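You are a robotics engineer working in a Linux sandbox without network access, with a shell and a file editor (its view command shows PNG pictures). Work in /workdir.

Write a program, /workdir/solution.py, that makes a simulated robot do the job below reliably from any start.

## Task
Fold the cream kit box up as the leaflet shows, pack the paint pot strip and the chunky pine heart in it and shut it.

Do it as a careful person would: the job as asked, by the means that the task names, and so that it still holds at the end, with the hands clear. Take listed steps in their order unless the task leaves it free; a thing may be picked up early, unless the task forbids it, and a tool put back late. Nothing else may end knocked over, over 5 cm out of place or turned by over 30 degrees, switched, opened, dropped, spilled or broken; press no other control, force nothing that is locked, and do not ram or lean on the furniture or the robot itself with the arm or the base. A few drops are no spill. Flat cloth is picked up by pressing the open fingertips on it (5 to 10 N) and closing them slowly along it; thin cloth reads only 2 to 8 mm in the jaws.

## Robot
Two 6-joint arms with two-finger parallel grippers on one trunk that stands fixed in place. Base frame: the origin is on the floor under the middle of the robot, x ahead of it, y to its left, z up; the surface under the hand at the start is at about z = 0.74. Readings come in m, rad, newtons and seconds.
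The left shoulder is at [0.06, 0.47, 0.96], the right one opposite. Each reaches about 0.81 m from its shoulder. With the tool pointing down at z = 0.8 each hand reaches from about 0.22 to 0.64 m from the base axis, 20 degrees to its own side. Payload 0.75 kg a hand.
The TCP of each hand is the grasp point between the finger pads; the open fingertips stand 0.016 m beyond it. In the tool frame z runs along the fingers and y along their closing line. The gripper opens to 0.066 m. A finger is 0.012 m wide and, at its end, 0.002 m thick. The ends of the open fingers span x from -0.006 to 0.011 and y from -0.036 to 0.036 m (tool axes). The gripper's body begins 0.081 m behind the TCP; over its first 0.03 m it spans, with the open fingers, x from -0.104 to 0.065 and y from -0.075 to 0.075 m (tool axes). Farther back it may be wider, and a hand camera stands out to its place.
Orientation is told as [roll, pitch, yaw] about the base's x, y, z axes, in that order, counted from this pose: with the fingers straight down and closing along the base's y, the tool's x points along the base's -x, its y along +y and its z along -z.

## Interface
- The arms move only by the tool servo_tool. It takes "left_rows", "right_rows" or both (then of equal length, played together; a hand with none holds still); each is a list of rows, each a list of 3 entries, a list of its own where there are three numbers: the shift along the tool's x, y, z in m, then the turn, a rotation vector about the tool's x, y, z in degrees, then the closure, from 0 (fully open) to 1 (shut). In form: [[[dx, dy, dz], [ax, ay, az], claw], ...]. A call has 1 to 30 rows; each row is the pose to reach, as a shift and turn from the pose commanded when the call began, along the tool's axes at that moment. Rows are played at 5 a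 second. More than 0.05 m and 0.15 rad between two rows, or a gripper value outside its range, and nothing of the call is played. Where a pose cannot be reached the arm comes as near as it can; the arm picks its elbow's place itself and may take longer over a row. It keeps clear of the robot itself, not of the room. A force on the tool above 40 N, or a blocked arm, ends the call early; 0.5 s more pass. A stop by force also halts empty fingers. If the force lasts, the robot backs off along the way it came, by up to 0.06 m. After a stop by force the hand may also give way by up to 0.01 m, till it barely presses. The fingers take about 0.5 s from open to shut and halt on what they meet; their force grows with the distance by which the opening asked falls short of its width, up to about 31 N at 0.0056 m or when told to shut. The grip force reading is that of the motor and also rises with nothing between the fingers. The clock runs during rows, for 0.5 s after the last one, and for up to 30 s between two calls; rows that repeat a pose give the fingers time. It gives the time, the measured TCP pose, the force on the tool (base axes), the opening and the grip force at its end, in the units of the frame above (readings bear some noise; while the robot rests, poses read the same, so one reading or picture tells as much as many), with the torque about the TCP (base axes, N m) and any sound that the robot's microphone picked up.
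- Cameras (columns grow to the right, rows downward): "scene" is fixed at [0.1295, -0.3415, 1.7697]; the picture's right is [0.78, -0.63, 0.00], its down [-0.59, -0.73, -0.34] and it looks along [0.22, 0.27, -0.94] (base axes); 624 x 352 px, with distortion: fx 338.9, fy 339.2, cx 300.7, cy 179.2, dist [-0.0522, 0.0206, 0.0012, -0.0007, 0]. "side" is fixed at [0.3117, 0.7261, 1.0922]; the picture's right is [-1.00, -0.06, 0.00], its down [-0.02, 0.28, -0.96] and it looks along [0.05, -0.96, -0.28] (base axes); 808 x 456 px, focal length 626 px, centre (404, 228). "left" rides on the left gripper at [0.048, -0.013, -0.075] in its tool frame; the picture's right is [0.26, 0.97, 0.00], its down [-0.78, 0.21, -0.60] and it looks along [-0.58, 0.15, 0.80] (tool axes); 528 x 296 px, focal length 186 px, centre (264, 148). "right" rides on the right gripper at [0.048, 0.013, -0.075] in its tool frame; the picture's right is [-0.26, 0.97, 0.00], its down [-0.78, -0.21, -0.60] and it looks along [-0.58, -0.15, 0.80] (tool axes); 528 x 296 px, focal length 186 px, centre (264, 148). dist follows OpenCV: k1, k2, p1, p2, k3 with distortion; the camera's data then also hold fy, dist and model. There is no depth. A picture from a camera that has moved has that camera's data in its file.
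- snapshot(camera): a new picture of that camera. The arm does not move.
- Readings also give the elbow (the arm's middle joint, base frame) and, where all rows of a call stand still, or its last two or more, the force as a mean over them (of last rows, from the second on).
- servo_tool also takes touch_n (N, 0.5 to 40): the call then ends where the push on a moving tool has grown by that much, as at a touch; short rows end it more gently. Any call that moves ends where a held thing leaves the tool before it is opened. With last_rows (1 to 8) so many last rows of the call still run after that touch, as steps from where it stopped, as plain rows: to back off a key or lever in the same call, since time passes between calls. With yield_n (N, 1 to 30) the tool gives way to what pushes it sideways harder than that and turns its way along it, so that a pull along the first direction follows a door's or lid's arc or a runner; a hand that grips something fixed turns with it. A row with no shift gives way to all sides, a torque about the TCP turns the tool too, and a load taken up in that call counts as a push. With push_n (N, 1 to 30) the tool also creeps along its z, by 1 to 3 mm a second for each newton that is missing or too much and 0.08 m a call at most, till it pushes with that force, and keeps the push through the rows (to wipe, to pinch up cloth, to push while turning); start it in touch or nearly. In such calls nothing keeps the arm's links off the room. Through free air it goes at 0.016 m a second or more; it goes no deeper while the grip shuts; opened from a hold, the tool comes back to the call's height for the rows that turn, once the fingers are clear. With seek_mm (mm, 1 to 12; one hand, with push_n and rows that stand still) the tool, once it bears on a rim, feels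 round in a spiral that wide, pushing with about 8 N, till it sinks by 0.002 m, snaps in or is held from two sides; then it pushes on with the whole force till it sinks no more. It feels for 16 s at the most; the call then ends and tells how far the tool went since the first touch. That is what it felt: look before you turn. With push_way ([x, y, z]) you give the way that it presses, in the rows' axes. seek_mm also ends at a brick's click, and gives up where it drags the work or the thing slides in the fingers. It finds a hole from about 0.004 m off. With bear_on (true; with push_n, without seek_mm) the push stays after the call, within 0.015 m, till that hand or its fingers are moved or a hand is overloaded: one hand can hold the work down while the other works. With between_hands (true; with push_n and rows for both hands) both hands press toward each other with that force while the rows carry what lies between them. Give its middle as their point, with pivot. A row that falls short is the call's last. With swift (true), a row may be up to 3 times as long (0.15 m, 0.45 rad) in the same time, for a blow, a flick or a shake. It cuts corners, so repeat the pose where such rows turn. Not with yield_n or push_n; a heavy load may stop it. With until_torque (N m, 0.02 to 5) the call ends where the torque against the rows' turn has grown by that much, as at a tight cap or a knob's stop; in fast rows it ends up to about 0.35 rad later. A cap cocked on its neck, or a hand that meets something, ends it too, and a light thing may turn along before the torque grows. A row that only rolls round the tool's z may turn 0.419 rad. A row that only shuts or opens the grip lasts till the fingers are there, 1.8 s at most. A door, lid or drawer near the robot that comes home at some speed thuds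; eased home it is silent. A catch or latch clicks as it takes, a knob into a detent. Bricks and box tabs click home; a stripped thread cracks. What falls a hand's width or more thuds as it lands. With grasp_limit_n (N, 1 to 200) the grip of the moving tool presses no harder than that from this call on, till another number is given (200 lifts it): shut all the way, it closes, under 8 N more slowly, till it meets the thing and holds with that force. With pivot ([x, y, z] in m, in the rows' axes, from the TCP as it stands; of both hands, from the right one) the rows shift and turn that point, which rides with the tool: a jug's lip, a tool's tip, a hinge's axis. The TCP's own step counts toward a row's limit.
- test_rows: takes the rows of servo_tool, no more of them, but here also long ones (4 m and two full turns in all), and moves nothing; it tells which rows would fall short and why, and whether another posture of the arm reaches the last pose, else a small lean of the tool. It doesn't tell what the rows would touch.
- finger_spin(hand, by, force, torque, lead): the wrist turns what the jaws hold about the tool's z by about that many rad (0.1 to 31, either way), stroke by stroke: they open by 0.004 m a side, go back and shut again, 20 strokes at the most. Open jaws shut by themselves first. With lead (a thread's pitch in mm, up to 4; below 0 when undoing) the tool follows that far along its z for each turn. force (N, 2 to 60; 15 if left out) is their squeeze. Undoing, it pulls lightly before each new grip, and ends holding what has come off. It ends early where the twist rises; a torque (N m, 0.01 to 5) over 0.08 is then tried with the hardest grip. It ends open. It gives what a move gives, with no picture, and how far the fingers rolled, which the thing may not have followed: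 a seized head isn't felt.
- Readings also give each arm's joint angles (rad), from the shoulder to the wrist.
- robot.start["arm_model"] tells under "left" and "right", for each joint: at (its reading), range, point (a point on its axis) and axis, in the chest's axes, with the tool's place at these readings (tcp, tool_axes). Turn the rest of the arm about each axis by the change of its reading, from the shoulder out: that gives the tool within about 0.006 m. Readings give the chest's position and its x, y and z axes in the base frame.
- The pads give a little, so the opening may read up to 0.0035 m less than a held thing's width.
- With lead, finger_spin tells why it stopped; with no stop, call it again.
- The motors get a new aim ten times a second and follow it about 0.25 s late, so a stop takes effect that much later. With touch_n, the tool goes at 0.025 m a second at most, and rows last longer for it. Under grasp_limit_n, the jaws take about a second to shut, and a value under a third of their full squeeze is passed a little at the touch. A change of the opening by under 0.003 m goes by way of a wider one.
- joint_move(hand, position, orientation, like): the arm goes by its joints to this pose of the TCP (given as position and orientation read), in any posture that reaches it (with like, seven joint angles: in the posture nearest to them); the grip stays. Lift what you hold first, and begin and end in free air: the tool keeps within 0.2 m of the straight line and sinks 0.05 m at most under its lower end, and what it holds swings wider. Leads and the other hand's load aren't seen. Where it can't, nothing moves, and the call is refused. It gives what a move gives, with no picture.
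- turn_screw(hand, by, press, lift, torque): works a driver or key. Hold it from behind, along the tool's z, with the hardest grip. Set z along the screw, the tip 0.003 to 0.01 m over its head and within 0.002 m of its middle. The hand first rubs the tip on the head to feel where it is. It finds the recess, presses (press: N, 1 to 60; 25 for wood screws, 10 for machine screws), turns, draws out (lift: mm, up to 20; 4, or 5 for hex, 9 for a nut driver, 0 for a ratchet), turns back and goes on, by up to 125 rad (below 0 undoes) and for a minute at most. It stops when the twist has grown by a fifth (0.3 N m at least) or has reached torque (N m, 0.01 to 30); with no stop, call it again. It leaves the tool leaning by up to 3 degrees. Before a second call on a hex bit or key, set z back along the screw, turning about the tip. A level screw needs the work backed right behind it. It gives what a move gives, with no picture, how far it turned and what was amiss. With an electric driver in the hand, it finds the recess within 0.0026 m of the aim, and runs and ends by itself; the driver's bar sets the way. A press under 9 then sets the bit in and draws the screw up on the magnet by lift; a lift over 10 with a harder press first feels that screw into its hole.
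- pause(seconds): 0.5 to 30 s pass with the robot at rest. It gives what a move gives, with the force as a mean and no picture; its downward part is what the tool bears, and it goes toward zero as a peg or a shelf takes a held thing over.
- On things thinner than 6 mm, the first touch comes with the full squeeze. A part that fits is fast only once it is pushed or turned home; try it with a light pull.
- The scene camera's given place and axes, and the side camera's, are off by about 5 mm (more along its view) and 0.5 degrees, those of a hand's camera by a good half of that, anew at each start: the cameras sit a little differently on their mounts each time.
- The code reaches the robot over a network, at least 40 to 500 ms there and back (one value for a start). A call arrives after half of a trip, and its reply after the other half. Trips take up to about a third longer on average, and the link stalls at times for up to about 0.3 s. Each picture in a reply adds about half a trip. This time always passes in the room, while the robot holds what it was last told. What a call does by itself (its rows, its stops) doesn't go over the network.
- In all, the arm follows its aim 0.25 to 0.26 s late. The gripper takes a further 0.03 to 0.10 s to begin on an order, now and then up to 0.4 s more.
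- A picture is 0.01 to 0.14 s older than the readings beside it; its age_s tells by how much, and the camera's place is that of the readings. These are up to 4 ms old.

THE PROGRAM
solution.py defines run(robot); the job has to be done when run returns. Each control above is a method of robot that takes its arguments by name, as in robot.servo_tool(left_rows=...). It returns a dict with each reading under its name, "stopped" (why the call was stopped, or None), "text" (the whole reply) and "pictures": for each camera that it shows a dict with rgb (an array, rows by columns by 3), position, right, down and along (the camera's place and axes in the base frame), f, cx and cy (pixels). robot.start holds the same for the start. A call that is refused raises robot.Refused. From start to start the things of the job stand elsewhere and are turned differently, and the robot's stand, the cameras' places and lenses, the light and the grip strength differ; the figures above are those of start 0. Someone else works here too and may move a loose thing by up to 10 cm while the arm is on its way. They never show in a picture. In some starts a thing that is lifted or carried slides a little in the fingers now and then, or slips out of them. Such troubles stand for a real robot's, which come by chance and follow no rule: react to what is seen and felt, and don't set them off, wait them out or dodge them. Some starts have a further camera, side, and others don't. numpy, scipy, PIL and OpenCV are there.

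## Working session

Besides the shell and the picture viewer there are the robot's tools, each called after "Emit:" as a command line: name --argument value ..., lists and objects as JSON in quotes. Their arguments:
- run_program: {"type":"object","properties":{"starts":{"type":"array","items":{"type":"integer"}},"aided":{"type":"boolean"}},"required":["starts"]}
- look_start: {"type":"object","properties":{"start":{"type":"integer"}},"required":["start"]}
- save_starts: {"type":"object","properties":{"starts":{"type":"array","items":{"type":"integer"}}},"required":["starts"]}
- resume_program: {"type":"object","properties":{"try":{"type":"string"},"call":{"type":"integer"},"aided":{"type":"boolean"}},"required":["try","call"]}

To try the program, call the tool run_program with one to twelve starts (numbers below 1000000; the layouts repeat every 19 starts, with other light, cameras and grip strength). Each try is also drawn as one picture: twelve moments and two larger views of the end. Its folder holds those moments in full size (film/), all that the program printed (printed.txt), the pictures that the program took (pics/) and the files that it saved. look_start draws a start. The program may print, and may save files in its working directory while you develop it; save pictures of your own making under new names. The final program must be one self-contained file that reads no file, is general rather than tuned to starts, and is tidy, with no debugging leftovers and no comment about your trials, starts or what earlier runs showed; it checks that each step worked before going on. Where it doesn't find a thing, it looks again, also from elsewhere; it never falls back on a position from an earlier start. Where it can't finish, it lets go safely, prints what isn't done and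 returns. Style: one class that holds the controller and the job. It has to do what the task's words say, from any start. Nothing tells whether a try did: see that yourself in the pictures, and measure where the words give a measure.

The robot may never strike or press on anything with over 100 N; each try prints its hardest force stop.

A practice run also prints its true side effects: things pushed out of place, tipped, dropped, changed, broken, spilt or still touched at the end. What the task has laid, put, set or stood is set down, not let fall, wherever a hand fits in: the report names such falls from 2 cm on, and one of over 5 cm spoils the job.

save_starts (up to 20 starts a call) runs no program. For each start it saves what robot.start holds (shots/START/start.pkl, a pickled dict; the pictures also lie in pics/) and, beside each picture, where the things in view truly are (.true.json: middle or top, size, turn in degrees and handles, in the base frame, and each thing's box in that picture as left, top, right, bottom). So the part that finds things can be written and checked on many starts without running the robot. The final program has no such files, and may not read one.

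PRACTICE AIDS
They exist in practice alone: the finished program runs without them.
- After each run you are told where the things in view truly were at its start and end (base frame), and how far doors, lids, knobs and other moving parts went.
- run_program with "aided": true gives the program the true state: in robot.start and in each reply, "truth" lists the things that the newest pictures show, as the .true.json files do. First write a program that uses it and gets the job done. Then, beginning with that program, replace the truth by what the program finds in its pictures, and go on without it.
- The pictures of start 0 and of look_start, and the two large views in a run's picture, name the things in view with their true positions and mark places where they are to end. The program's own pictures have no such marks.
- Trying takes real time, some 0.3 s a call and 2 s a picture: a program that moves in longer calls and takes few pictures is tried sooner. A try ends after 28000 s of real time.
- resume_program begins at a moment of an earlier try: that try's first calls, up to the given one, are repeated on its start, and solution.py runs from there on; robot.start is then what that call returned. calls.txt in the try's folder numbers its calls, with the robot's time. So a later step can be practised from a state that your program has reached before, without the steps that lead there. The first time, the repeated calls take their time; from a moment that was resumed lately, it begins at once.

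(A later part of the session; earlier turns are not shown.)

View /workdir/v/a.png

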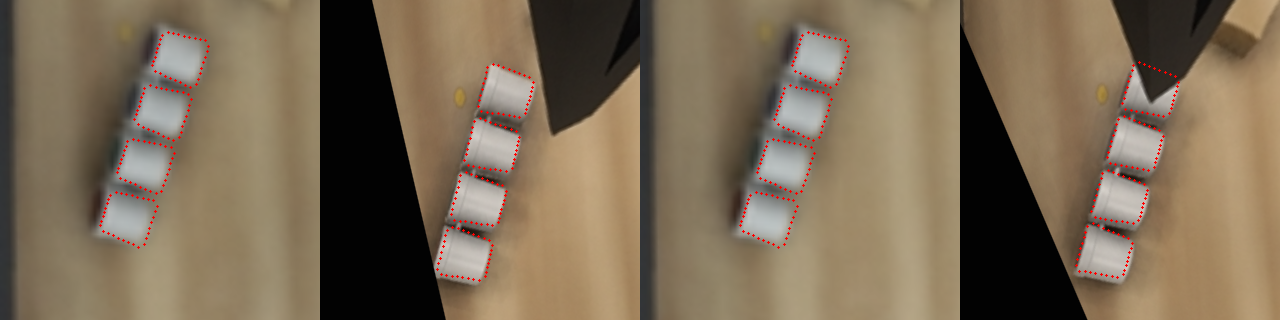

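```bash
cd /workdir && ls && wc -l sol.py src/*.py && cat src/d_things.py
```

```text
__pycache__
br.py
build.sh
core.py
dev.py
dv.py
ed.py
ends.py
fl.sh
full.py
hb.pkl
hb.py
hh.py
hs.py
job.py
last.sh
lg.sh
mont.py
mv.sh
old
part.py
peek.py
pics
probe.py
rb.py
res.py
resume.txt
rm.sh
runs
see.py
shots
show.sh
sm.sh
sol.py
solution.py
src
start0
t1.py
t10.py
t10b.py
t11.py
t12.py
t13.py
t2.py
t3.py
t4.py
t5.py
t6.py
t7.py
t8.py
t9.py
th.py
tk.py
trk.py
v
  1639 sol.py
   222 src/a_head.py
   275 src/b_motion.py
   247 src/c_see.py
   324 src/d_things.py
   571 src/e_fold.py
  3278 total
    # ---- The strip and the heart ----

    def match_thing(self, view, name, middle, reach, cell=0.002, yaws=np.arange(0, 360, 8)):
        """Lays a thing's edges over the table around a place; gives the best place (x, y, yaw) and how well they fit there."""
        thing, half = self.shape[name], int(0.06 / cell)
        xs, ys = [at + np.arange(-reach - 0.06, reach + 0.06, cell) for at in middle[:2]]
        pixels = project(view, level_grid(xs, ys, TABLE + thing.height / 1000))
        colour = sample(view.log, pixels)
        shade = cv2.GaussianBlur(colour @ np.float32(thing.colours), (0, 0), 0.0016 / cell)
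        slope = np.stack([cv2.Sobel(shade, -1, 1 - k, k) for k in (0, 1)], -1) / (8000 * cell)
        lit = cv2.erode(np.uint8(colour.max(-1) > np.log(60)), np.ones((5, 5)))
        slope *= lit[..., None] / np.sqrt((slope ** 2).sum(-1, keepdims=True) + 0.012 ** 2)
        slope -= 0.7 * cv2.GaussianBlur(slope, (0, 0), 0.008 / cell)
        weight = np.outer(abs(ys - middle[1]) <= reach, abs(xs - middle[0]) <= reach)
        for other in self.others(name):
            weight &= np.linalg.norm(level_grid(xs, ys, 0)[..., None, :2] - other[::4], axis=-1).min(-1) > 0.015
        if thing.wooden:
            weight = weight * cv2.blur(sample(wood_in(view), pixels, 0), (half // 2, half // 2)) ** 2
        found = []
        for yaw in yaws:
            R, shape = about(Z, yaw)[:2, :2], np.zeros((2 * half + 1, 2 * half + 1, 2), np.float32)
            columns, rows = np.rint(thing.edges[:, :2] @ R.T / (1000 * cell)).astype(int).T + half
            np.add.at(shape, (rows, columns), thing.edges[:, 2:] @ R.T / len(rows))
            fit = weight * sum(cv2.filter2D(slope[..., k], -1, shape[..., k], borderType=cv2.BORDER_CONSTANT) for k in (0, 1))
            row, column = np.unravel_index(fit.argmax(), fit.shape)
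            place = np.array([xs[column], ys[row], yaw])
            found.append((place, fit.max() + (0.6 * np.clip(self.relief(view, name, place), 0, 0.5) - 0.12) * thing.wooden))
        return max(found, key=lambda pair: pair[1])

    def relief(self, view, name, place):
        """How the shaded side of a thing stands out from its top and from the ground; that tells wood from the table's grain."""
        thing, outline = self.shape[name], self.outline(name, place)
        inward = thing.edges[:, 2:] @ about(Z, place[2])[:2, :2].T
        near = np.argsort(inward @ (view.at[:2] - place[:2]))[:16]
        top, side, foot = [sample(view.log, project(view, np.c_[(outline + by * inward)[near], np.full(16, TABLE + z / 1000)])[None]).mean(-1)
                           for by, z in ((0.004, thing.height), (0, 0.55 * thing.height), (-0.012, 0))]
        return min(np.median(top - side), 0.15 + abs(np.median(foot - side)))

    def spy(self, view, name, middle, reach):
        """The exact place of a thing in a close view, or None. It stands on table or card, unlike the leaflet's drawings."""
        rough = self.match_thing(view, name, middle, reach)[0]
        place, fit = self.match_thing(view, name, rough, 0.006, 0.001, rough[2] + np.arange(-12, 13, 2))
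        around = np.c_[place[:2] + arc(0, 0, 0.05, 0, 337.5)[:, :2], np.full(16, TABLE)]
        bare = sample(self.bare_in(view), project(view, around)[None], 0).mean()
        expected = name in self.things and np.linalg.norm((place - self.things[name])[:2]) < 0.025
        least_fit, least_bare = (0.5, 0.25) if expected else (0.6, 0.45)
        return place if fit > least_fit and bare > least_bare else None

    def bare_in(self, view):
        """Tells for each pixel whether it shows the table or the box."""
        return np.maximum(wood_in(view), self.render(view, frames(self.box)) > 0)

    def by_tray(self, at, within):
        return self.box["front"] > 10 and np.linalg.norm(at[:2] - self.spot(0, 0)[:2]) < within

    def look_at(self, hand, at, distance):
        """Looks at a place on the table from the side of the hand's shoulder, or into the tray from above."""
        away = (np.r_[at[:2], 0] - self.arm[hand].points[0]) * [1, 1, 0]
        pitch = np.clip(130 * (np.linalg.norm(away) - 0.35), 0, 40)
        R = about(Z, np.degrees(np.arctan2(away[1], away[0]))) @ facing(hand, 0, 0, pitch)
        p, R, _ = self.vantage(hand, np.r_[at[:2], TABLE], self.upright(hand) if self.by_tray(at, 0.1) else R, distance)
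        p[0], p[2] = max(p[0], 0.27), max(p[2], self.headroom(hand))
        ways = [(p - back * unit(away), R, 0) for back in np.arange(0, 0.2, 0.04)]
        self.make_room(hand)
        self.go(hand, min(ways, key=lambda way: max(self.posture(hand, [way])[1], 5)))
        return self.look(hand)

    def hand_for(self, at):
        return "left" if np.linalg.norm(at[:2] - self.arm["left"].points[0, :2]) < 0.73 or at[1] > 0 else "right"

    def shapes(self, name):
        """Supposes in turn each way that a thing may lie."""
        for shape in THINGS[name]:
            self.shape[name] = shape
            yield shape

    def guesses(self, name):
        """Places where a thing may be: where it was seen last, then what wider views from several places show."""
        if name in self.things:
            yield self.things[name]
        self.aside(*HANDS)
        self.scene = self.snapshot("scene")
        yield from [self.match_thing(self.scene, name, (0.5, 0.12), 0.3)[0] for _ in self.shapes(name)]
        for hand, x, y in (("left", 0.34, 0.15), ("left", 0.3, 0.35), ("left", 0.5, 0.2), ("left", 0.62, 0.1), ("right", 0.45, -0.1)):
            view = self.look_at(hand, np.array([x, y]), 0.33)
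            yield from [place for place, fit in [self.match_thing(view, name, (x, y), 0.25) for _ in self.shapes(name)] if fit > 0.45]

    def find(self, name):
        """Finds a thing and has a close look at it."""
        for guess in self.guesses(name):
            for _ in range(3):
                self.close_view = self.look_at(self.hand_for(guess), guess, 0.22)
                places = (self.spy(self.close_view, name, guess, 0.12) for _ in self.shapes(name))
                place = next((place for place in places if place is not None), None)
                if place is None:
                    break
                if np.linalg.norm((place - guess)[:2]) < 0.025:
                    self.things[name] = place
                    return
                guess = place
        self.things.pop(name, None)
        raise RuntimeError(f"the {name} is nowhere to be seen")

    def outline(self, name, place):
        return self.shape[name].edges[:, :2] @ about(Z, place[2])[:2, :2].T / 1000 + place[:2]

    def others(self, name):
        return [self.outline(other, place) for other, place in self.things.items() if other != name]

    def clutter(self, name, views):
        """Gives a test of how many points aren't seen to be free: of the other thing, the tray's walls, and all that isn't table or box."""
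        maps, (R, t) = [(view, self.bare_in(view)) for view in views], frames(self.box)["floor"]
        others = self.others(name)

        def test(points, room):
            free = np.max([sample(image, project(view, points)[None], 0)[0] for view, image in maps], 0)
            if self.box["front"] > 10:
                free *= (abs(abs((points - t) @ R[:, :2]).max(1) - 0.08) > 0.02) | (points[:, 2] > TABLE + 0.06)
            near = [np.linalg.norm(points[:, None, :2] - other, axis=2).min() for other in others]
            return 1 - free.mean() + (min(near, default=1) < room)
        return test

    def holding(self, at, heading, tilt):
        """The pose that holds something at a place, tilted about the closing line and, near the stand, leaning away from that."""
        lean = np.clip(400 * (0.275 - at[0]), 0, 12) * cosd(heading)
        R = about(Z, heading - 90) @ about(X, -lean) @ about(Y, tilt) @ DOWN
        return np.r_[at[:2], TABLE + 0.013 + 0.005 * abs(sind(tilt)) + 0.015 * abs(sind(lean))] + R[:, 2] * 0.007 / cosd(tilt), R

    def in_reach(self, hand, ways):
        shoulder = self.arm[hand].points[0]
        for p, R in ways:
            if np.linalg.norm((p - 0.2 * R[:, 2] - shoulder)[:2]) > 0.6 or (p + (BODY - TIP) @ R.T)[:, 2].min() < TABLE + 0.022:
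                return False
            if any(np.linalg.norm(p - at) < 0.02 and abs(R - axes).max() < 0.2 for at, axes in self.barred):
                return False
        return self.posture(hand, ways)[1] < 1.5

    def grips(self, name, steepest):
        """The grips on a thing, the best first: the place held, heading and tilt, and where the thing's middle is from it."""
        thing, place, found = self.shape[name], self.things[name], []
        clutter = self.clutter(name, [self.close_view, self.scene])
        feet = np.array([[x, sign * (thing.width / 2000 + y), 0] for x in (-0.008, 0.008) for y in (0.01, 0.02) for sign in (-1, 1)])
        for x, y, heading, awkward in thing.grips:
            at = place[:2] + about(Z, place[2])[:2, :2] @ [x / 1000, y / 1000]
            for flip in (0, 180):
                for tilt in range(-steepest, steepest + 1, 8):
                    p, R = self.holding(at, place[2] + heading + flip, tilt)
                    cost = abs(tilt) / 40 + awkward / 20 + 4 * clutter(p + feet @ R.T, 0.006) + 2 * clutter(p + (BODY - TIP) @ R.T, 0)
                    found.append((cost, SimpleNamespace(at=at, heading=place[2] + heading + flip, tilt=tilt, place=place)))
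        return [grip for _, grip in sorted(found, key=lambda pair: pair[0])]

    def crosses(self, name, start, end):
        """Whether a thing, carried straight from one place to another, passes over the other thing."""
        line = np.linspace(start, end, 20)[:, None]
        return any(np.linalg.norm(line - other[::4], axis=2).min() < 0.045 for other in self.others(name))

    def passage(self, name, grip, at, heading, floor):
        """The poses that carry a thing from its grip to a new place, as low as may be."""
        spin, poses, low = (heading - grip.heading + 180) % 360 - 180, [], 0.048 if self.crosses(name, grip.at, at) else 0.025
        for t in np.linspace(0, 1, 7):
            p, R = self.holding(grip.at + (at - grip.at) * t, grip.heading + spin * t, grip.tilt)
            poses.append((p + Z * (OVER_TRAY if self.by_tray(p, 0.22) else low), R))
        p, R = self.holding(at, heading, grip.tilt)
        return [self.holding(grip.at, grip.heading, grip.tilt)] + poses + [(p + Z * floor, R)]

    def plan(self, name, hands, targets, steepest, floor=0.0):
        """The first hand, grip and passage that bring a thing to one of the targets (place held, heading), or None."""
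        grips = self.grips(name, steepest)
        for hand in hands:
            for grip in grips:
                p, R = self.holding(grip.at, grip.heading, grip.tilt)
                if self.in_reach(hand, [(p, R), (p + 0.04 * Z, R)]):
                    for at, heading in targets(grip):
                        poses = self.passage(name, grip, at, heading, floor)
                        if self.in_reach(hand, poses[-1:]) and self.in_reach(hand, poses):
                            return hand, grip, poses
        return None

    def plan_packing(self, name, box):
        x, y, heading = self.shape[name].packed
        R, t = frames(box)["floor"]
        targets = [((t + R @ [x / 1000, y / 1000, 0])[:2], box["yaw"] + heading + flip) for flip in (0, 180)]
        return self.plan(name, ["left"], lambda grip: targets * int(np.linalg.norm(grip.at - grip.place[:2]) < 0.01), 24, CARD)

    def carried_to(self, grip, at, heading):
        """Where a thing ends whose grip is brought to this place and heading."""
        spin = heading - grip.heading
        return np.r_[at + about(Z, spin)[:2, :2] @ (grip.place[:2] - grip.at), grip.place[2] + spin]

    def in_the_way(self, name, place):
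        return (self.outline(name, place) < WORK_ROOM).all(1).any()

    def plan_parking(self, name):
        """Plans to put a thing on bare table, if possible beside the work place and near the left arm."""
        beside = self.look_at("left", np.array(PARKING), 0.3)
        self.aside(*HANDS)
        self.scene = self.snapshot("scene")
        clutter = self.clutter(name, [self.scene, beside])
        ring = np.array([[cosd(angle), sind(angle)] for angle in range(0, 360, 60)])

        def targets(grip):
            found = []
            for at in level_grid(np.arange(0.29, 0.58, 0.02), np.arange(-0.06, 0.43, 0.02), 0)[..., :2].reshape(-1, 2):
                far = np.linalg.norm(at - self.arm["left"].points[0, :2]) > 0.62
                for heading in range(0, 180, 45):
                    place = self.carried_to(grip, at, heading)
                    room = (self.outline(name, place)[::8, None] + 0.018 * ring).reshape(-1, 2)
                    cost = 20 * clutter(np.c_[room, np.full(len(room), TABLE)], 0.022)
                    if cost < 2:
                        cost += 2 * (far or self.in_the_way(name, place)) + 0.5 * self.crosses(name, grip.at, at)
                        found.append((cost + 4 * np.linalg.norm(at - PARKING) + 2 * np.ptp(room[:, 0]), at, heading))
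            return [(at, heading + flip) for _, at, heading in sorted(found, key=lambda each: each[0]) for flip in (0, 180)]
        return self.plan(name, HANDS, targets, 48)

    def carry(self, name, hand, grip, poses):
        """Picks a thing up, carries it through the poses and sets it down, unless it isn't seen and felt between the fingers."""
        thing, (p, R) = self.shape[name], poses[0]
        claw = max(1 - (thing.width + 26) / 66, 0)
        self.make_room(hand)
        self.go(hand, (p + 0.02 * Z - 0.09 * R[:, 2], R, 0), *poses)
        # The hand's shadow can hide a thing: one that seemed gone and was then found at the same place is taken as it is.
        confirmed = self.missed is not None and np.linalg.norm((self.missed - grip.place)[:2]) < 0.008
        self.missed = grip.place
        place = self.spy(self.look(hand), name, grip.place, 0.02)
        if place is None and confirmed:
            place = grip.place
        if place is None or np.linalg.norm((place - grip.place)[:2]) > 0.012:
            return
        p = p + np.r_[(place - grip.place)[:2], 0]
        self.level(hand)
        self.move(hand, (p + 0.03 * Z, R, claw), step=0.015)
        if not confirmed and self.match_thing(self.look(hand), name, place, 0.008, 0.002, place[2:])[1] < 0.4:
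            return
        self.missed = None
        try:
            self.move(hand, (p,), step=0.015)
        except RuntimeError:
            self.barred.append((p, R))
            raise
        if self.lag(hand)[2] > 0.008:
            return
        self.move(hand, (p, R, 1), pace=0.15)
        try:
            if abs(self.opening(hand) - thing.width) <= 9:
                self.bring(name, hand, grip, [(p, R)] + poses[1:])
        finally:
            self.release(hand, 14)
            self.move(hand, (self.aimed(hand)[0] + 0.08 * Z,), step=0.02)

    def bring(self, name, hand, grip, poses):
        """Sets a held thing down at the last pose, or back at the first if it is stopped on the way. Notes where it falls."""
        (p, R), (end, end_axes) = poses[0], poses[-1]
        try:
            self.held = True
            self.move(hand, (p + 0.012 * Z,), *poses[1:-1], (end + HOVER * Z, end_axes), step=0.02)
            self.things[name] = self.carried_to(grip, end[:2], np.degrees(np.arctan2(end_axes[1, 1], end_axes[0, 1])))
        except RuntimeError:
            end = p
            for each in HANDS:
                self.settle(each)
            if self.opening(hand) > 10:
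                self.move(hand, (np.r_[self.aimed(hand)[0][:2], p[2] + OVER_TRAY],), (p + OVER_TRAY * Z, R), (p + HOVER * Z,))
        finally:
            self.held = False
        if self.opening(hand) > 10:
            self.set_down(hand, end)
            self.fallen.discard(name)
        else:
            self.things[name] = np.r_[self.tip(hand)[0][:2], grip.place[2]]
            self.fallen.add(name)

    def set_down(self, hand, p):
        """Lowers a held thing to its place, or only till it is felt to stand, for it may have slid down in the fingers."""
        self.level(hand)
        free = self.now[hand + "_wrist_force"][2]
        for above in np.linspace(HOVER, 0, 8)[1:]:
            self.move(hand, (p + above * Z,))
            if self.now[hand + "_wrist_force"][2] > free + 9:
                return

    def release(self, hand, by):
        """Opens the fingers by so many mm from where they are."""
        self.arm[hand].claw = np.clip(1 - (self.opening(hand) + 2) / 66, 0, 1)
        self.move(hand, (None, None, max(self.arm[hand].claw - by / 66, 0), SLACK), pace=0.07)

    def park(self):
        """Takes both things off the work place, to where the left hand can fetch them for the box."""
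        self.scene = self.snapshot("scene")
        for name in THINGS:
            self.find(name)
        for name in sorted(THINGS, key=lambda name: -self.things[name][1]):
            for _ in range(6):
                self.find(name)
                if not self.in_the_way(name, self.things[name]) and self.plan_packing(name, flat_blank(*WORK_PLACE)):
                    break
                plan = self.plan_parking(name)
                if not plan:
                    raise RuntimeError(f"there is no way to move the {name}")
                self.carry(name, *plan)
            else:
                raise RuntimeError(f"the {name} is still in the way")

    def packed(self, name):
        """Whether a thing lies on the box's floor, clear of where the wings and the flap go."""
        R, t = frames(self.box)["floor"]
        inside = (self.outline(name, self.things[name]) - t[:2]) @ R[:2, :2]
        return (abs(inside - [0, 0.005]) < [0.069, 0.074]).all()

    def pack(self):
        self.aside(*HANDS)
        self.scene = self.snapshot("scene")
        for name in THINGS:
            for tries in range(6):
                self.find(name)
                # A thing that fell into the box is taken again and set down properly, if the fingers can get at it.
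                if self.packed(name) and not (name in self.fallen and tries < 3 and self.plan_packing(name, self.box)):
                    break
                plan = self.plan_packing(name, self.box) or self.plan_parking(name)
                if not plan:
                    raise RuntimeError(f"there is no way to pack the {name}")
                self.carry(name, *plan)
            else:
                raise RuntimeError(f"the {name} is not in the box")
```

```bash
cd /workdir && cat src/a_head.py src/b_motion.py
```

```text
"""Folds the cream kit box as its leaflet shows, packs the paint pot strip and the pine heart in it and shuts it."""
import re
from types import SimpleNamespace

import cv2
import numpy as np
from scipy.spatial.transform import Rotation

X, Y, Z = np.eye(3)
HANDS = ("left", "right")
SIDE = {"left": 1, "right": -1}
OTHER = {"left": "right", "right": "left"}
TABLE = 0.74
CARD = 0.002
TABLE_FRICTION = 0.5

JOINTS = [0, 1, 3, 4, 5, 6]
DOWN = np.diag([-1.0, 1.0, -1.0])
TIP = np.array([0.003, 0, 0.0175])
SLACK = np.zeros(6)
# Of each joint: its play, and how far it gives per N m under a load on the tool and under the arm's own weight.
PLAY = np.radians([0.14, 0.8, 0.48, 0.1, 0.22, 0.2])
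GIVE = np.radians([0.85, 0.25, 0.22, 0.6, 0.4, 1.2])
SAG = np.radians(0.128)
# How far an arm's readings may be off: six joints, its stand, and the shift and turn of the camera on its mount.
DOUBT = np.r_[np.radians([1, 1, 1, 2, 3, 5]), [0.004] * 3, [0.003] * 3, [0.005] * 3]
# In the tool frame: an open finger's outline (up its ridge, across its end, down its pad) and the corners of the gripper's body.
FINGER = np.array([[12.27, 42.02, -4], [8.38, 32.78, 16], [-1.63, 32.64, 16], [-8.19, 34.28, -4]]) / 1000
BODY = np.array([[x, y, z] for x in (-0.104, 0.065) for y in (-0.075, 0.075) for z in (-0.081, -0.111)])
# The robot keeps these points of the tool frame 0.04 m off its own stand, whose upper front edge is at this x and z.
HULL = np.array([[0, 33, -40], [0, -33, -40], [0, 46, -85], [0, -46, -85], [-85, 0, -109], [31, 0, -81]]) / 1000
STAND = np.array([0.175, 0.83])
# Poses that turn every joint while the camera sees the blank: spin, lean, pitch, x, y toward the own side, height.
SIGHTS = [(0, 0, -20, 0.30, 0, 0.16), (60, 20, 0, 0.34, 0.02, 0.12), (95, 0, 20, 0.38, 0.10, 0.10), (105, 25, 0, 0.35, 0.03, 0.11),
          (-60, 10, 0, 0.31, 0.12, 0.12), (-90, 30, -10, 0.33, 0, 0.09), (0, 30, 10, 0.33, 0, 0.09)]
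SIGHTS_ACROSS = [(30, 45, 0, 0.3, 0, 0.12), (0, 40, -10, 0.3, 0, 0.12), (-75, 0, -15, 0.3, 0, 0.14), (-90, 30, -10, 0.33, 0, 0.09),
                 (-100, 0, 15, 0.38, 0, 0.12)]

# The blank in mm (x to the box's right, y toward its lid). Of each panel: its parent, a point of its crease, the way
# from the crease into the panel, and its outline (the right half of those in the middle).
MIDDLE = {
    "floor": (None, (0, 0), (0, 1), [(76.2, -80.6), (76.2, 80.6)]),
    "front": ("floor", (0, -80.6), (0, -1), [(76, -80.6), (76, -133)]),
    "ridge": ("front", (0, -133), (0, -1), [(76, -133), (73, -138.9)]),
    "inner": ("ridge", (0, -138.9), (0, -1), [(73.2, -138.9), (70.7, -191), (61, -191), (61, -193), (25, -193), (25, -191)]),
    "back": ("floor", (0, 80.6), (0, 1), [(76, 80.6), (76, 133.1)]),
    "lid": ("back", (0, 133.1), (0, 1), [(76, 133.1), (72, 138), (72, 279), (72, 286.2)]),
    "flap": ("lid", (0, 286.2), (0, 1), [(67.5, 286.2), (56.5, 330)])}
PAIRED = {
    "side": ("floor", (76.2, 0), (1, 0), [(76.2, -77.4), (129, -77.4), (129, 77.4), (76.2, 77.4)]),
    "front ear": ("side", (103, -77.7), (0, -1), [(78, -77.7), (78, -136.1), (117.8, -136.1), (127.5, -116.6), (127.5, -77.7)]),
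    "back ear": ("side", (103, 77.7), (0, 1), [(78, 77.7), (78, 136.1), (117.8, 136.1), (127.5, 116.6), (127.5, 77.7)]),
    "wing": ("lid", (72, 210), (1, 0), [(72, 138), (84, 141), (100, 156), (110.6, 173), (117.3, 189), (117.3, 262.3), (72, 279.4)])}
# From the crease to the free edge, of the panels that are picked up off the table.
LENGTH = {"left side": 52.8, "right side": 52.8, "inner": 52.1, "flap": 43.8}
# Where the box is worked on (x, y, yaw): within reach of both hands, off the robot's stand and the back of the table.
FAR_SIDE_PLACE = (0.318, -0.03, 179)
NEAR_SIDE_PLACE = (0.372, -0.03, 178)
WORK_PLACE = (0.35, -0.015, 180)
# The table is kept clear for that up to this x and y; the things to pack wait beside it, where there is room.
WORK_ROOM = (0.5, 0.22)
PARKING = (0.29, 0.32)
# A thing is carried this high over its place, and over the tray: clear even if it has slid down to the fingertips.
HOVER, OVER_TRAY = 0.021, 0.077


def sind(degrees):
    return np.sin(np.radians(degrees))


def cosd(degrees):
    return np.cos(np.radians(degrees))


def unit(v):
    return np.asarray(v, float) / np.linalg.norm(v)


def turn(w):
    """The rotation matrix of a rotation vector."""
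    return cv2.Rodrigues(np.asarray(w, float))[0]


def about(axis, degrees):
    return turn(unit(axis) * np.radians(degrees))


def rotvec(R):
    return Rotation.from_matrix(R).as_rotvec()


def facing(hand, spin=0, lean=0, pitch=0):
    """Tool axes: spun so that the camera is toward the other hand at 90, the wrist leaning to its own side and back."""
    return about(Y, -pitch) @ about(X, -SIDE[hand] * lean) @ about(Z, SIDE[hand] * spin) @ DOWN


def overbend(rest):
    """How far a hand has to bend a crease for it to spring back to this angle."""
    return 14 + rest / 0.6


def drawing():
    """Every panel of the blank in metres, with points along its edges and their outward normals."""
    listed = {name: (parent, at, way, half + [(-x, y) for x, y in half[::-1]], 1) for name, (parent, at, way, half) in MIDDLE.items()}
    for name, (parent, at, way, outline) in PAIRED.items():
        for side, sign in (("right", 1), ("left", -1)):
            listed[f"{side} {name}"] = parent if parent in MIDDLE else f"{side} {parent}", at, way, outline, sign
    panels = {}
    for name, (parent, at, way, outline, sign) in listed.items():
        corners = np.array([(sign * x, y, 0) for x, y in outline]) / 1000
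        way = np.array([sign * way[0], way[1], 0.0])
        winding = np.sign(cv2.contourArea(np.float32(corners[:, :2] * 1000), True))
        edge = [(a + unit(b - a) * t, winding * np.cross(unit(b - a), Z)) for a, b in zip(corners, np.roll(corners, -1, 0))
                for t in np.arange(0.003, np.linalg.norm(b - a) - 0.0025, 0.004)]
        panels[name] = SimpleNamespace(parent=parent, at=np.array([sign * at[0], at[1], 0]) / 1000, way=way, axis=np.cross(way, Z),
                                       corners=corners, points=np.array(edge)[:, 0], normals=np.array(edge)[:, 1])
    return panels


PANELS = drawing()


def frames(box):
    """The turn and shift that take each panel from the flat drawing to the base frame."""
    placed = {"floor": (turn(Z * np.radians(box["yaw"])), np.array([box["x"], box["y"], TABLE + CARD / 2]))}
    for name, panel in PANELS.items():
        if panel.parent:
            R, t = placed[panel.parent]
            folded = R @ turn(panel.axis * np.radians(box[name]))
            placed[name] = folded, t + (R - folded) @ panel.at
    return placed


def flat_blank(x, y, yaw):
    return {"x": x, "y": y, "yaw": yaw, **{name: 0.0 for name, panel in PANELS.items() if panel.parent}}


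def blank_rim():
    """Points on the upper side of the flat blank's cut edges, and their outward normals."""
    points, normals = [np.vstack([getattr(panel, key) for panel in PANELS.values()]) for key in ("points", "normals")]
    free = [all(cv2.pointPolygonTest(np.float32(panel.corners[:, :2]), (float(x), float(y)), False) < 0 for panel in PANELS.values())
            for x, y, _ in points + 0.004 * normals]
    return points[free] + Z * CARD / 2, normals[free]


RIM, RIM_NORMALS = blank_rim()


def arc(x, y, radius, first, last, bright=-1):
    """Points on an arc in mm, each with the way toward its brighter side: inward, or outward with bright 1."""
    way = np.array([(cosd(angle), sind(angle)) for angle in np.linspace(first, last, 16)])
    return np.c_[[x, y] + radius * way, bright * way]


def heart_outline():
    lobe = arc(13.8, 10, 15, -43, 150)
    half = np.vstack([lobe, np.linspace(np.r_[1.5, -23.5, lobe[0, 2:]], lobe[0], 10, endpoint=False)])
    return np.vstack([half, half * [-1, 1, -1, 1]])


def lying_pot(x):
    """The outline of a tapered pot on its side, in the form that arc gives."""
    corners = np.array([(x + 10, -12), (x + 12.5, 12), (x - 12.5, 12), (x - 10, -12)])
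    return np.array([np.r_[a + (b - a) * t, unit([a[1] - b[1], b[0] - a[0]])]
                     for a, b in zip(corners, np.roll(corners, -1, 0)) for t in np.linspace(0.1, 0.9, 8)])


# Of each way that a thing may lie, in mm: its edges, their height, the mix of colours in which they show best, the grips
# on it (x, y, heading of the closing line, how awkward that is), its width in them, and its place in the box.
POTS = (-42, -14, 14, 42)
STRIP = SimpleNamespace(
    edges=np.vstack([arc(x, 0, radius, 0, 337.5, bright) for x in POTS for radius, bright in ((13, -1), (9.3, 1))]),
    height=24, colours=(0.3, 0.3, 0.4), wooden=False, width=25, packed=(0, 30, 90),
    grips=[(x, 0, 90 + by, abs(by) + abs(x)) for x in (0, -28, 28, -42, 42) for by in (0, -15, 15, -30, 30)])
TIPPED_STRIP = SimpleNamespace(**{**vars(STRIP), "edges": np.vstack([lying_pot(x) for x in POTS]), "height": 16, "colours": (0, 0, 1)})
HEART = SimpleNamespace(
    edges=heart_outline(), height=20, colours=(1, 0, 0), wooden=True, width=49, packed=(0, -22, 0),
    grips=[(-7, 2.9, -46.2, 0), (7, 2.9, 46.2, 0)])
THINGS = {"paint pot strip": [STRIP, TIPPED_STRIP], "pine heart": [HEART]}


def view_of(picture):
    """A picture's colours as logarithms, with its lens and the place and axes of its camera."""
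    axes = Rotation.from_matrix(np.array([picture["right"], picture["down"], picture["along"]]).T).as_matrix()
    return SimpleNamespace(lens=picture, log=np.log(picture["rgb"].astype(np.float32) + 8), at=np.array(picture["position"]), axes=axes)


def project(view, points, nudge=np.zeros(6)):
    """The pixels of these points, with the camera shifted and turned by the nudge."""
    seen = (points - view.at - nudge[:3]) @ (turn(nudge[3:]) @ view.axes)
    depth = np.where(seen[..., 2] > 0.01, seen[..., 2], 1e-4)
    x, y = np.clip(seen[..., 0] / depth, -2.5, 2.5), np.clip(seen[..., 1] / depth, -2.5, 2.5)
    lens = view.lens
    k1, k2, p1, p2, k3 = lens.get("dist", np.zeros(5))
    r = x * x + y * y
    swell = 1 + r * (k1 + r * (k2 + r * k3))
    x, y = x * swell + 2 * p1 * x * y + p2 * (r + 2 * x * x), y * swell + p1 * (r + 2 * y * y) + 2 * p2 * x * y
    return np.stack([lens["cx"] + lens["f"] * x, lens["cy"] + lens.get("fy", lens["f"]) * y], -1) - 0.5


def sample(image, pixels, beyond=2):
    pixels = np.float32(pixels)
    return cv2.remap(image, pixels[..., 0], pixels[..., 1], cv2.INTER_LINEAR, borderValue=(beyond,) * 3)


def level_grid(xs, ys, z):
    return np.stack(np.broadcast_arrays(xs, ys[:, None], z), -1)


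def wood_in(view):
    """Tells for each pixel whether it has the colour of the table."""
    log = cv2.GaussianBlur(view.log, (0, 0), 1)
    light, pale = log.mean(2), log[..., 2] - log[..., 0]
    pale = pale - np.percentile(pale[light >= min(np.log(90), np.median(light))], 12)
    return np.float32((light > np.log(60)) & (pale > -0.3) & (pale < 0.27))


def slopes_of(function, at, step):
    value = function(at)
    return value, np.array([function(at + by) - value for by in step * np.eye(len(at))]).T / step


class BoxPacker:
    """Moves the two soft arms, follows the box and the things through the hands' cameras, and does the job.

    A way is (place between the fingertips, tool axes, closure, wrench that the tool exerts); what is None or left
    out stays as it is. A step that goes wrong raises RuntimeError and is taken up again after a new look.
    """

    def __init__(self, robot):
        self.robot = robot
        self.now = dict(robot.start)
        self.arm = {}
        for hand in HANDS:
            model, chest = robot.start["arm_model"][hand], np.array(robot.start["chest position"])
            at = np.array(model["at"])[JOINTS]
            self.arm[hand] = SimpleNamespace(
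                at=at, range=np.array(model["range"])[JOINTS], points=np.array(model["point"])[JOINTS] + chest,
                axes=[unit(model["axis"][joint]) for joint in JOINTS], tcp=np.array(model["tcp"]) + chest,
                tool=Rotation.from_matrix(np.array(model["tool_axes"]).T).as_matrix(), error=np.zeros(15), claw=0.0)
            self.rest(hand, self.reading(hand), at)
        self.box = None
        self.lays, self.sights = [], []
        self.things, self.shape = {}, {name: shapes[0] for name, shapes in THINGS.items()}
        self.held, self.missed, self.barred, self.fallen = False, None, [], set()
        self.scene = self.close_view = None
        self.clicked = False
        self.random = np.random.default_rng(0)

    # ---- The arms ----

    def chain(self, hand, q):
        """The tool's place and axes, and a point and the axis of each joint, at these joint angles."""
        arm = self.arm[hand]
        R, t, points, axes = np.eye(3), np.zeros(3), [], []
        for point, axis, angle in zip(arm.points, arm.axes, q - arm.at):
            points.append(R @ point + t)
            axes.append(R @ axis)
            R = R @ turn(axis * angle)
            t = points[-1] - R @ point
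        return R @ arm.tcp + t, R @ arm.tool, np.array(points), np.array(axes)

    def inverse(self, hand, p, R, q):
        """The joint angles near q that bring the tool to a pose, and by how much they miss it."""
        low, high = self.arm[hand].range.T
        for _ in range(40):
            at, tool, points, axes = self.chain(hand, q)
            miss = np.r_[p - at, 0.2 * rotvec(R @ tool.T)]
            if np.linalg.norm(miss) < 2e-5:
                break
            J = np.hstack([np.cross(axes, at - points), 0.2 * axes]).T
            step = np.linalg.solve(J.T @ J + 2e-5 * np.eye(6), J.T @ miss)
            q = np.clip(q + step * min(1, 0.3 / np.abs(step).max()), low + 0.02, high - 0.02)
        return q, np.linalg.norm(miss)

    def sag(self, hand, q):
        """How far the arm's own weight bends each joint."""
        p, R, points, axes = self.chain(hand, q)
        loads = [(1, 0.8, 0.3 * points[1] + 0.7 * points[2]), (2, 0.35, (points[2] + points[3]) / 2),
                 (3, 0.4, (points[3] + points[4]) / 2), (5, 0.67, p - 0.118 * R[:, 2])]
        return SAG * sum((np.arange(6) <= link) * (np.cross(at - points, -9.81 * kg * Z) * axes).sum(1) for link, kg, at in loads)

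    def reading(self, hand):
        return np.array(self.now[hand + "_position"]), Rotation.from_euler("xyz", self.now[hand + "_orientation"]).as_matrix() @ DOWN

    def joints(self, hand):
        return self.inverse(hand, *self.reading(hand), np.array(self.now[hand + "_joint angles"])[JOINTS])[0]

    def opening(self, hand):
        return 1000 * self.now[hand + "_opening"]

    def tip(self, hand, q=None):
        """The true place between the fingertips and the tool's axes, now or at these joint readings."""
        error = self.arm[hand].error
        p, R = self.chain(hand, (self.joints(hand) if q is None else q) + error[:6])[:2]
        return p + R @ TIP + error[6:9], R

    def aimed(self, hand):
        return self.tip(hand, self.arm[hand].aim)

    def lag(self, hand):
        return self.tip(hand)[0] - self.aimed(hand)[0]

    def solve(self, hand, p, R, q):
        error = self.arm[hand].error
        q, miss = self.inverse(hand, p - R @ TIP - error[6:9], R, q + error[:6])
        return q - error[:6], miss

    def stand_room(self, hand, q):
        """How much nearer to its own stand the robot would let the gripper come."""
        p, R = self.chain(hand, q)[:2]
        return np.linalg.norm(np.maximum((p + HULL @ R.T)[:, ::2] - STAND, 0), axis=1).min() - 0.04

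    def posture(self, hand, ways):
        """The joint angles at the first of these poses from which the arm gets through all of them best, and the strain."""
        shoulder, (p, R) = self.arm[hand].points[0], ways[0][:2]
        waist = -SIDE[hand] * np.arctan2(p[1] - shoulder[1], p[0] - shoulder[0])
        found = []
        for roll in (-2, 0, 2):
            first, miss = self.solve(hand, p, R, np.array([waist, 0.4, 1.7, 0, 0.9, roll]))
            if any(abs(first - other).max() < 0.1 for other, _ in found):
                continue
            q, strain = first, 0.3 * abs(first[3]) + 0.1 * abs(first[5])
            for way in ways:
                last, (q, miss) = q, self.solve(hand, *way[:2], q)
                strain += 1000 * miss + 0.1 * abs(q - last).max() + 10 * max(abs(q[5]) - 2.9, 0) + 300 * max(-self.stand_room(hand, q), 0)
            found.append((first, strain))
        return min(found, key=lambda pair: pair[1])

    def route(self, hand, ways, step=0.03, swing=0.1, pace=0.34):
        """Rows (joint angles, closure, wrench) along straight legs, at most so far, so much turned and shut a row."""
        arm = self.arm[hand]
        q, claw, load = arm.aim, arm.claw, arm.load
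        p, R = self.aimed(hand)
        rows = []
        for way in ways:
            p1, R1, claw1, load1 = [old if new is None else new for new, old in zip((*way, None, None, None), (p, R, claw, load))]
            spin = rotvec(R.T @ R1)
            n = int(max(np.linalg.norm(p1 - p) / step, np.linalg.norm(spin) / swing, abs(claw1 - claw) / pace,
                        np.linalg.norm(load1 - load) / 8) + 0.999) or 1
            for t in np.arange(1, n + 1) / n:
                q, miss = self.solve(hand, p + (p1 - p) * t, R @ turn(spin * t), q)
                if miss > 0.006:
                    raise RuntimeError(f"a pose is out of the {hand} arm's reach")
                rows.append((q, claw + (claw1 - claw) * t, load + (load1 - load) * t))
            p, R, claw, load = np.array(p1), R1, claw1, load1
        if claw != arm.claw and len(rows) > 1:
            # The fingers answer sooner than the arm, so they are told one row later.
            claws = [arm.claw] + [row[1] for row in rows]
            rows = [(q, claw, load) for (q, _, load), claw in zip(rows + rows[-1:], claws)]
        return rows

    def headroom(self, hand):
        """The height at which a hand passes over its part of the box."""
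        if not self.box:
            return TABLE + 0.15
        placed = frames(self.box)
        corners = np.vstack([PANELS[name].corners @ R.T + t for name, (R, t) in placed.items()])
        R, t = placed["floor"]
        own = (corners - t) @ R[:, 1] * SIDE[hand] < 0.085
        return max(TABLE + 0.09, corners[own, 2].max() + 0.035)

    def travel(self, hand, ways):
        """Rows that take a hand up, across by its joints and down to the first of the poses, in a posture fit for all."""
        (goal, axes, claw), (p, R), low = ways[0][:3], self.aimed(hand), self.headroom(hand)
        self.arm[hand].trim = 0.0
        rows = self.route(hand, [(np.r_[p[:2], max(p[2], low)], R, None, SLACK)], 0.04)
        over = np.r_[goal[:2], max(goal[2], low)]
        start, (end, miss) = rows[-1][0], self.solve(hand, over, axes, self.posture(hand, ways)[0])
        if miss > 0.02:
            raise RuntimeError(f"a place is out of the {hand} arm's reach")
        n = int(max(np.linalg.norm(over - p) / 0.04, abs(end - start).max() / 0.13, 2)) + 1
        for t in np.arange(1, n + 1) / n:
            q = start + (end - start) * t
            at, tool = self.tip(hand, q)
            if at[2] < low:
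                q = self.solve(hand, np.r_[at[:2], low], tool, q)[0]
            rows.append((q, self.arm[hand].claw + (claw - self.arm[hand].claw) * t, SLACK))
        n = int((over[2] - goal[2]) / 0.025) + 1
        for t in np.arange(1, n + 1) / n:
            rows.append((self.solve(hand, over + (goal - over) * t, axes, rows[-1][0])[0], claw, SLACK))
        return rows

    def command(self, hand, q, claw, load):
        """The pose to ask for, so that the soft arm gets to q and pushes with the wrench there."""
        arm = self.arm[hand]
        p, R, points, axes = self.chain(hand, q)
        bent = q + GIVE * (np.hstack([np.cross(axes, p + R @ TIP - points), axes]) @ load)
        arm.lead = np.clip(arm.lead + 4 * (bent - arm.bent), -PLAY, PLAY)
        arm.aim, arm.bent, arm.claw, arm.load = q, bent, claw, load
        p, R = self.chain(hand, bent + arm.lead - self.sag(hand, q))[:2]
        return p + arm.trim * Z, R, claw

    def rest(self, hand, pose, q):
        arm = self.arm[hand]
        arm.sent, arm.aim, arm.bent, arm.lead, arm.load, arm.trim = pose, q, q, np.zeros(6), SLACK, 0.0

    def call(self, name, **arguments):
        try:
            reply = getattr(self.robot, name)(**arguments)
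        except self.robot.Refused as refusal:
            raise RuntimeError(f"{name} was refused: {refusal}")
        self.now.update(reply)
        self.clicked |= "click" in str(reply.get("heard"))
        return reply

    def play(self, routes, **options):
        """Plays the rows of one hand or of both together, in as many calls as they need."""
        last = {hand: (*self.arm[hand].sent, self.arm[hand].claw) for hand in routes}
        steps = [{hand: self.command(hand, *rows[min(i, len(rows) - 1)]) for hand, rows in routes.items()}
                 for i in range(max(map(len, routes.values())))]
        while steps:
            sent, call = [], {}
            while steps and len(sent) < 30:
                legs = {hand: (steps[0][hand][0] - p, rotvec(R.T @ steps[0][hand][1])) for hand, (p, R, _) in last.items()}
                parts = int(max(max(np.linalg.norm(shift) / 0.049, np.linalg.norm(spin) / 0.148) for shift, spin in legs.values())) + 1
                last = steps.pop(0) if parts == 1 else {
                    hand: (p + legs[hand][0] / parts, R @ turn(legs[hand][1] / parts), claw + (steps[0][hand][2] - claw) / parts)
                    for hand, (p, R, claw) in last.items()}
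                sent.append(last)
            for hand in routes:
                p0, R0 = self.arm[hand].sent
                call[hand + "_rows"] = [[(R0.T @ (p - p0)).tolist(), np.degrees(rotvec(R0.T @ R)).tolist(), float(np.clip(claw, 0, 1))]
                                        for p, R, claw in [step[hand] for step in sent]]
            reply = self.call("servo_tool", **call, **options)
            for hand in routes:
                self.arm[hand].sent = last[hand][:2]
            row = re.search(r"stopped in row (\d+)", reply["text"])
            if row and "held thing" in reply["text"] and not self.held:
                # Card that springs out of the fingers stops both arms where they are; they take up their pushes and rows again.
                for hand, arm in self.arm.items():
                    arm.sent = self.borne(hand)
                for hand, arm in self.arm.items():
                    if hand not in routes and arm.load.any():
                        self.play({hand: [(arm.aim, arm.claw, arm.load)] * 2})
                steps = sent[int(row[1]) - 1:] + steps
                last = {hand: (*self.arm[hand].sent, steps[0][hand][2]) for hand in routes}
            elif reply["stopped"]:
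                for hand in HANDS:
                    self.rest(hand, self.borne(hand), self.joints(hand))
                raise RuntimeError(f"the arm was stopped: {reply['stopped']}")
            elif any("out of reach" in key for key in reply):
                for hand in routes:
                    self.settle(hand)
                raise RuntimeError("the arm fell short of a pose")

    def borne(self, hand):
        """The pose to ask for, so that the arm just bears its own weight where it is."""
        q = self.joints(hand)
        return self.chain(hand, q - self.sag(hand, q))[:2]

    def settle(self, hand):
        """Tells the arm to stay where it is, so that the commanded pose is known."""
        q, (p, R) = self.joints(hand), self.borne(hand)
        self.rest(hand, (p, R), q)
        self.call("joint_move", hand=hand, position=p.tolist(), like=np.insert(q, 2, 0).tolist(),
                  orientation=Rotation.from_matrix(R @ DOWN).as_euler("xyz").tolist())

    def wait(self, seconds):
        self.call("pause", seconds=seconds)

    def move(self, hand, *ways, step=0.03, swing=0.1, pace=0.34, **options):
        self.play({hand: self.route(hand, ways, step, swing, pace)}, **options)

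    def go(self, hand, *ways):
        self.play({hand: self.travel(hand, ways)})

    def aside(self, *hands):
        self.play({hand: self.travel(hand, [(np.array([0.3, 0.4 * SIDE[hand], 0.98]), facing(hand, 20), 0)]) for hand in hands})

    def make_room(self, hand):
        if SIDE[hand] * self.aimed(OTHER[hand])[0][1] > -0.3:
            self.aside(OTHER[hand])

    def level(self, hand):
        """Makes up, till the hand travels on, for how far it hangs below its aim in free air."""
        self.arm[hand].trim += np.clip(-self.lag(hand)[2], -0.006, 0.006)

    def press(self, hand, force):
        """From just above a surface, presses on it with this force and no more."""
        p, R = self.aimed(hand)
        self.move(hand, (p, R, None, np.r_[-4 * Z, 0, 0, 0]))
        p[2] = self.tip(hand)[0][2]
        self.move(hand, (p, R, None, np.r_[-force * Z, 0, 0, 0]))

    def hold_down(self, hand, at, R, claw, force):
        """Sets both fingertips on the card and presses."""
        at = at + Z * 0.005 * abs(R[2, 0])
        self.go(hand, (at + 0.03 * Z, R, claw))
        self.level(hand)
        self.move(hand, (at,), step=0.008)
        self.press(hand, force)

    def let_up(self, hand, by=0.04):
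        p = self.aimed(hand)[0]
        self.move(hand, (p + 0.002 * Z, None, None, SLACK), (p + 0.012 * Z,), (p + by * Z,))
```

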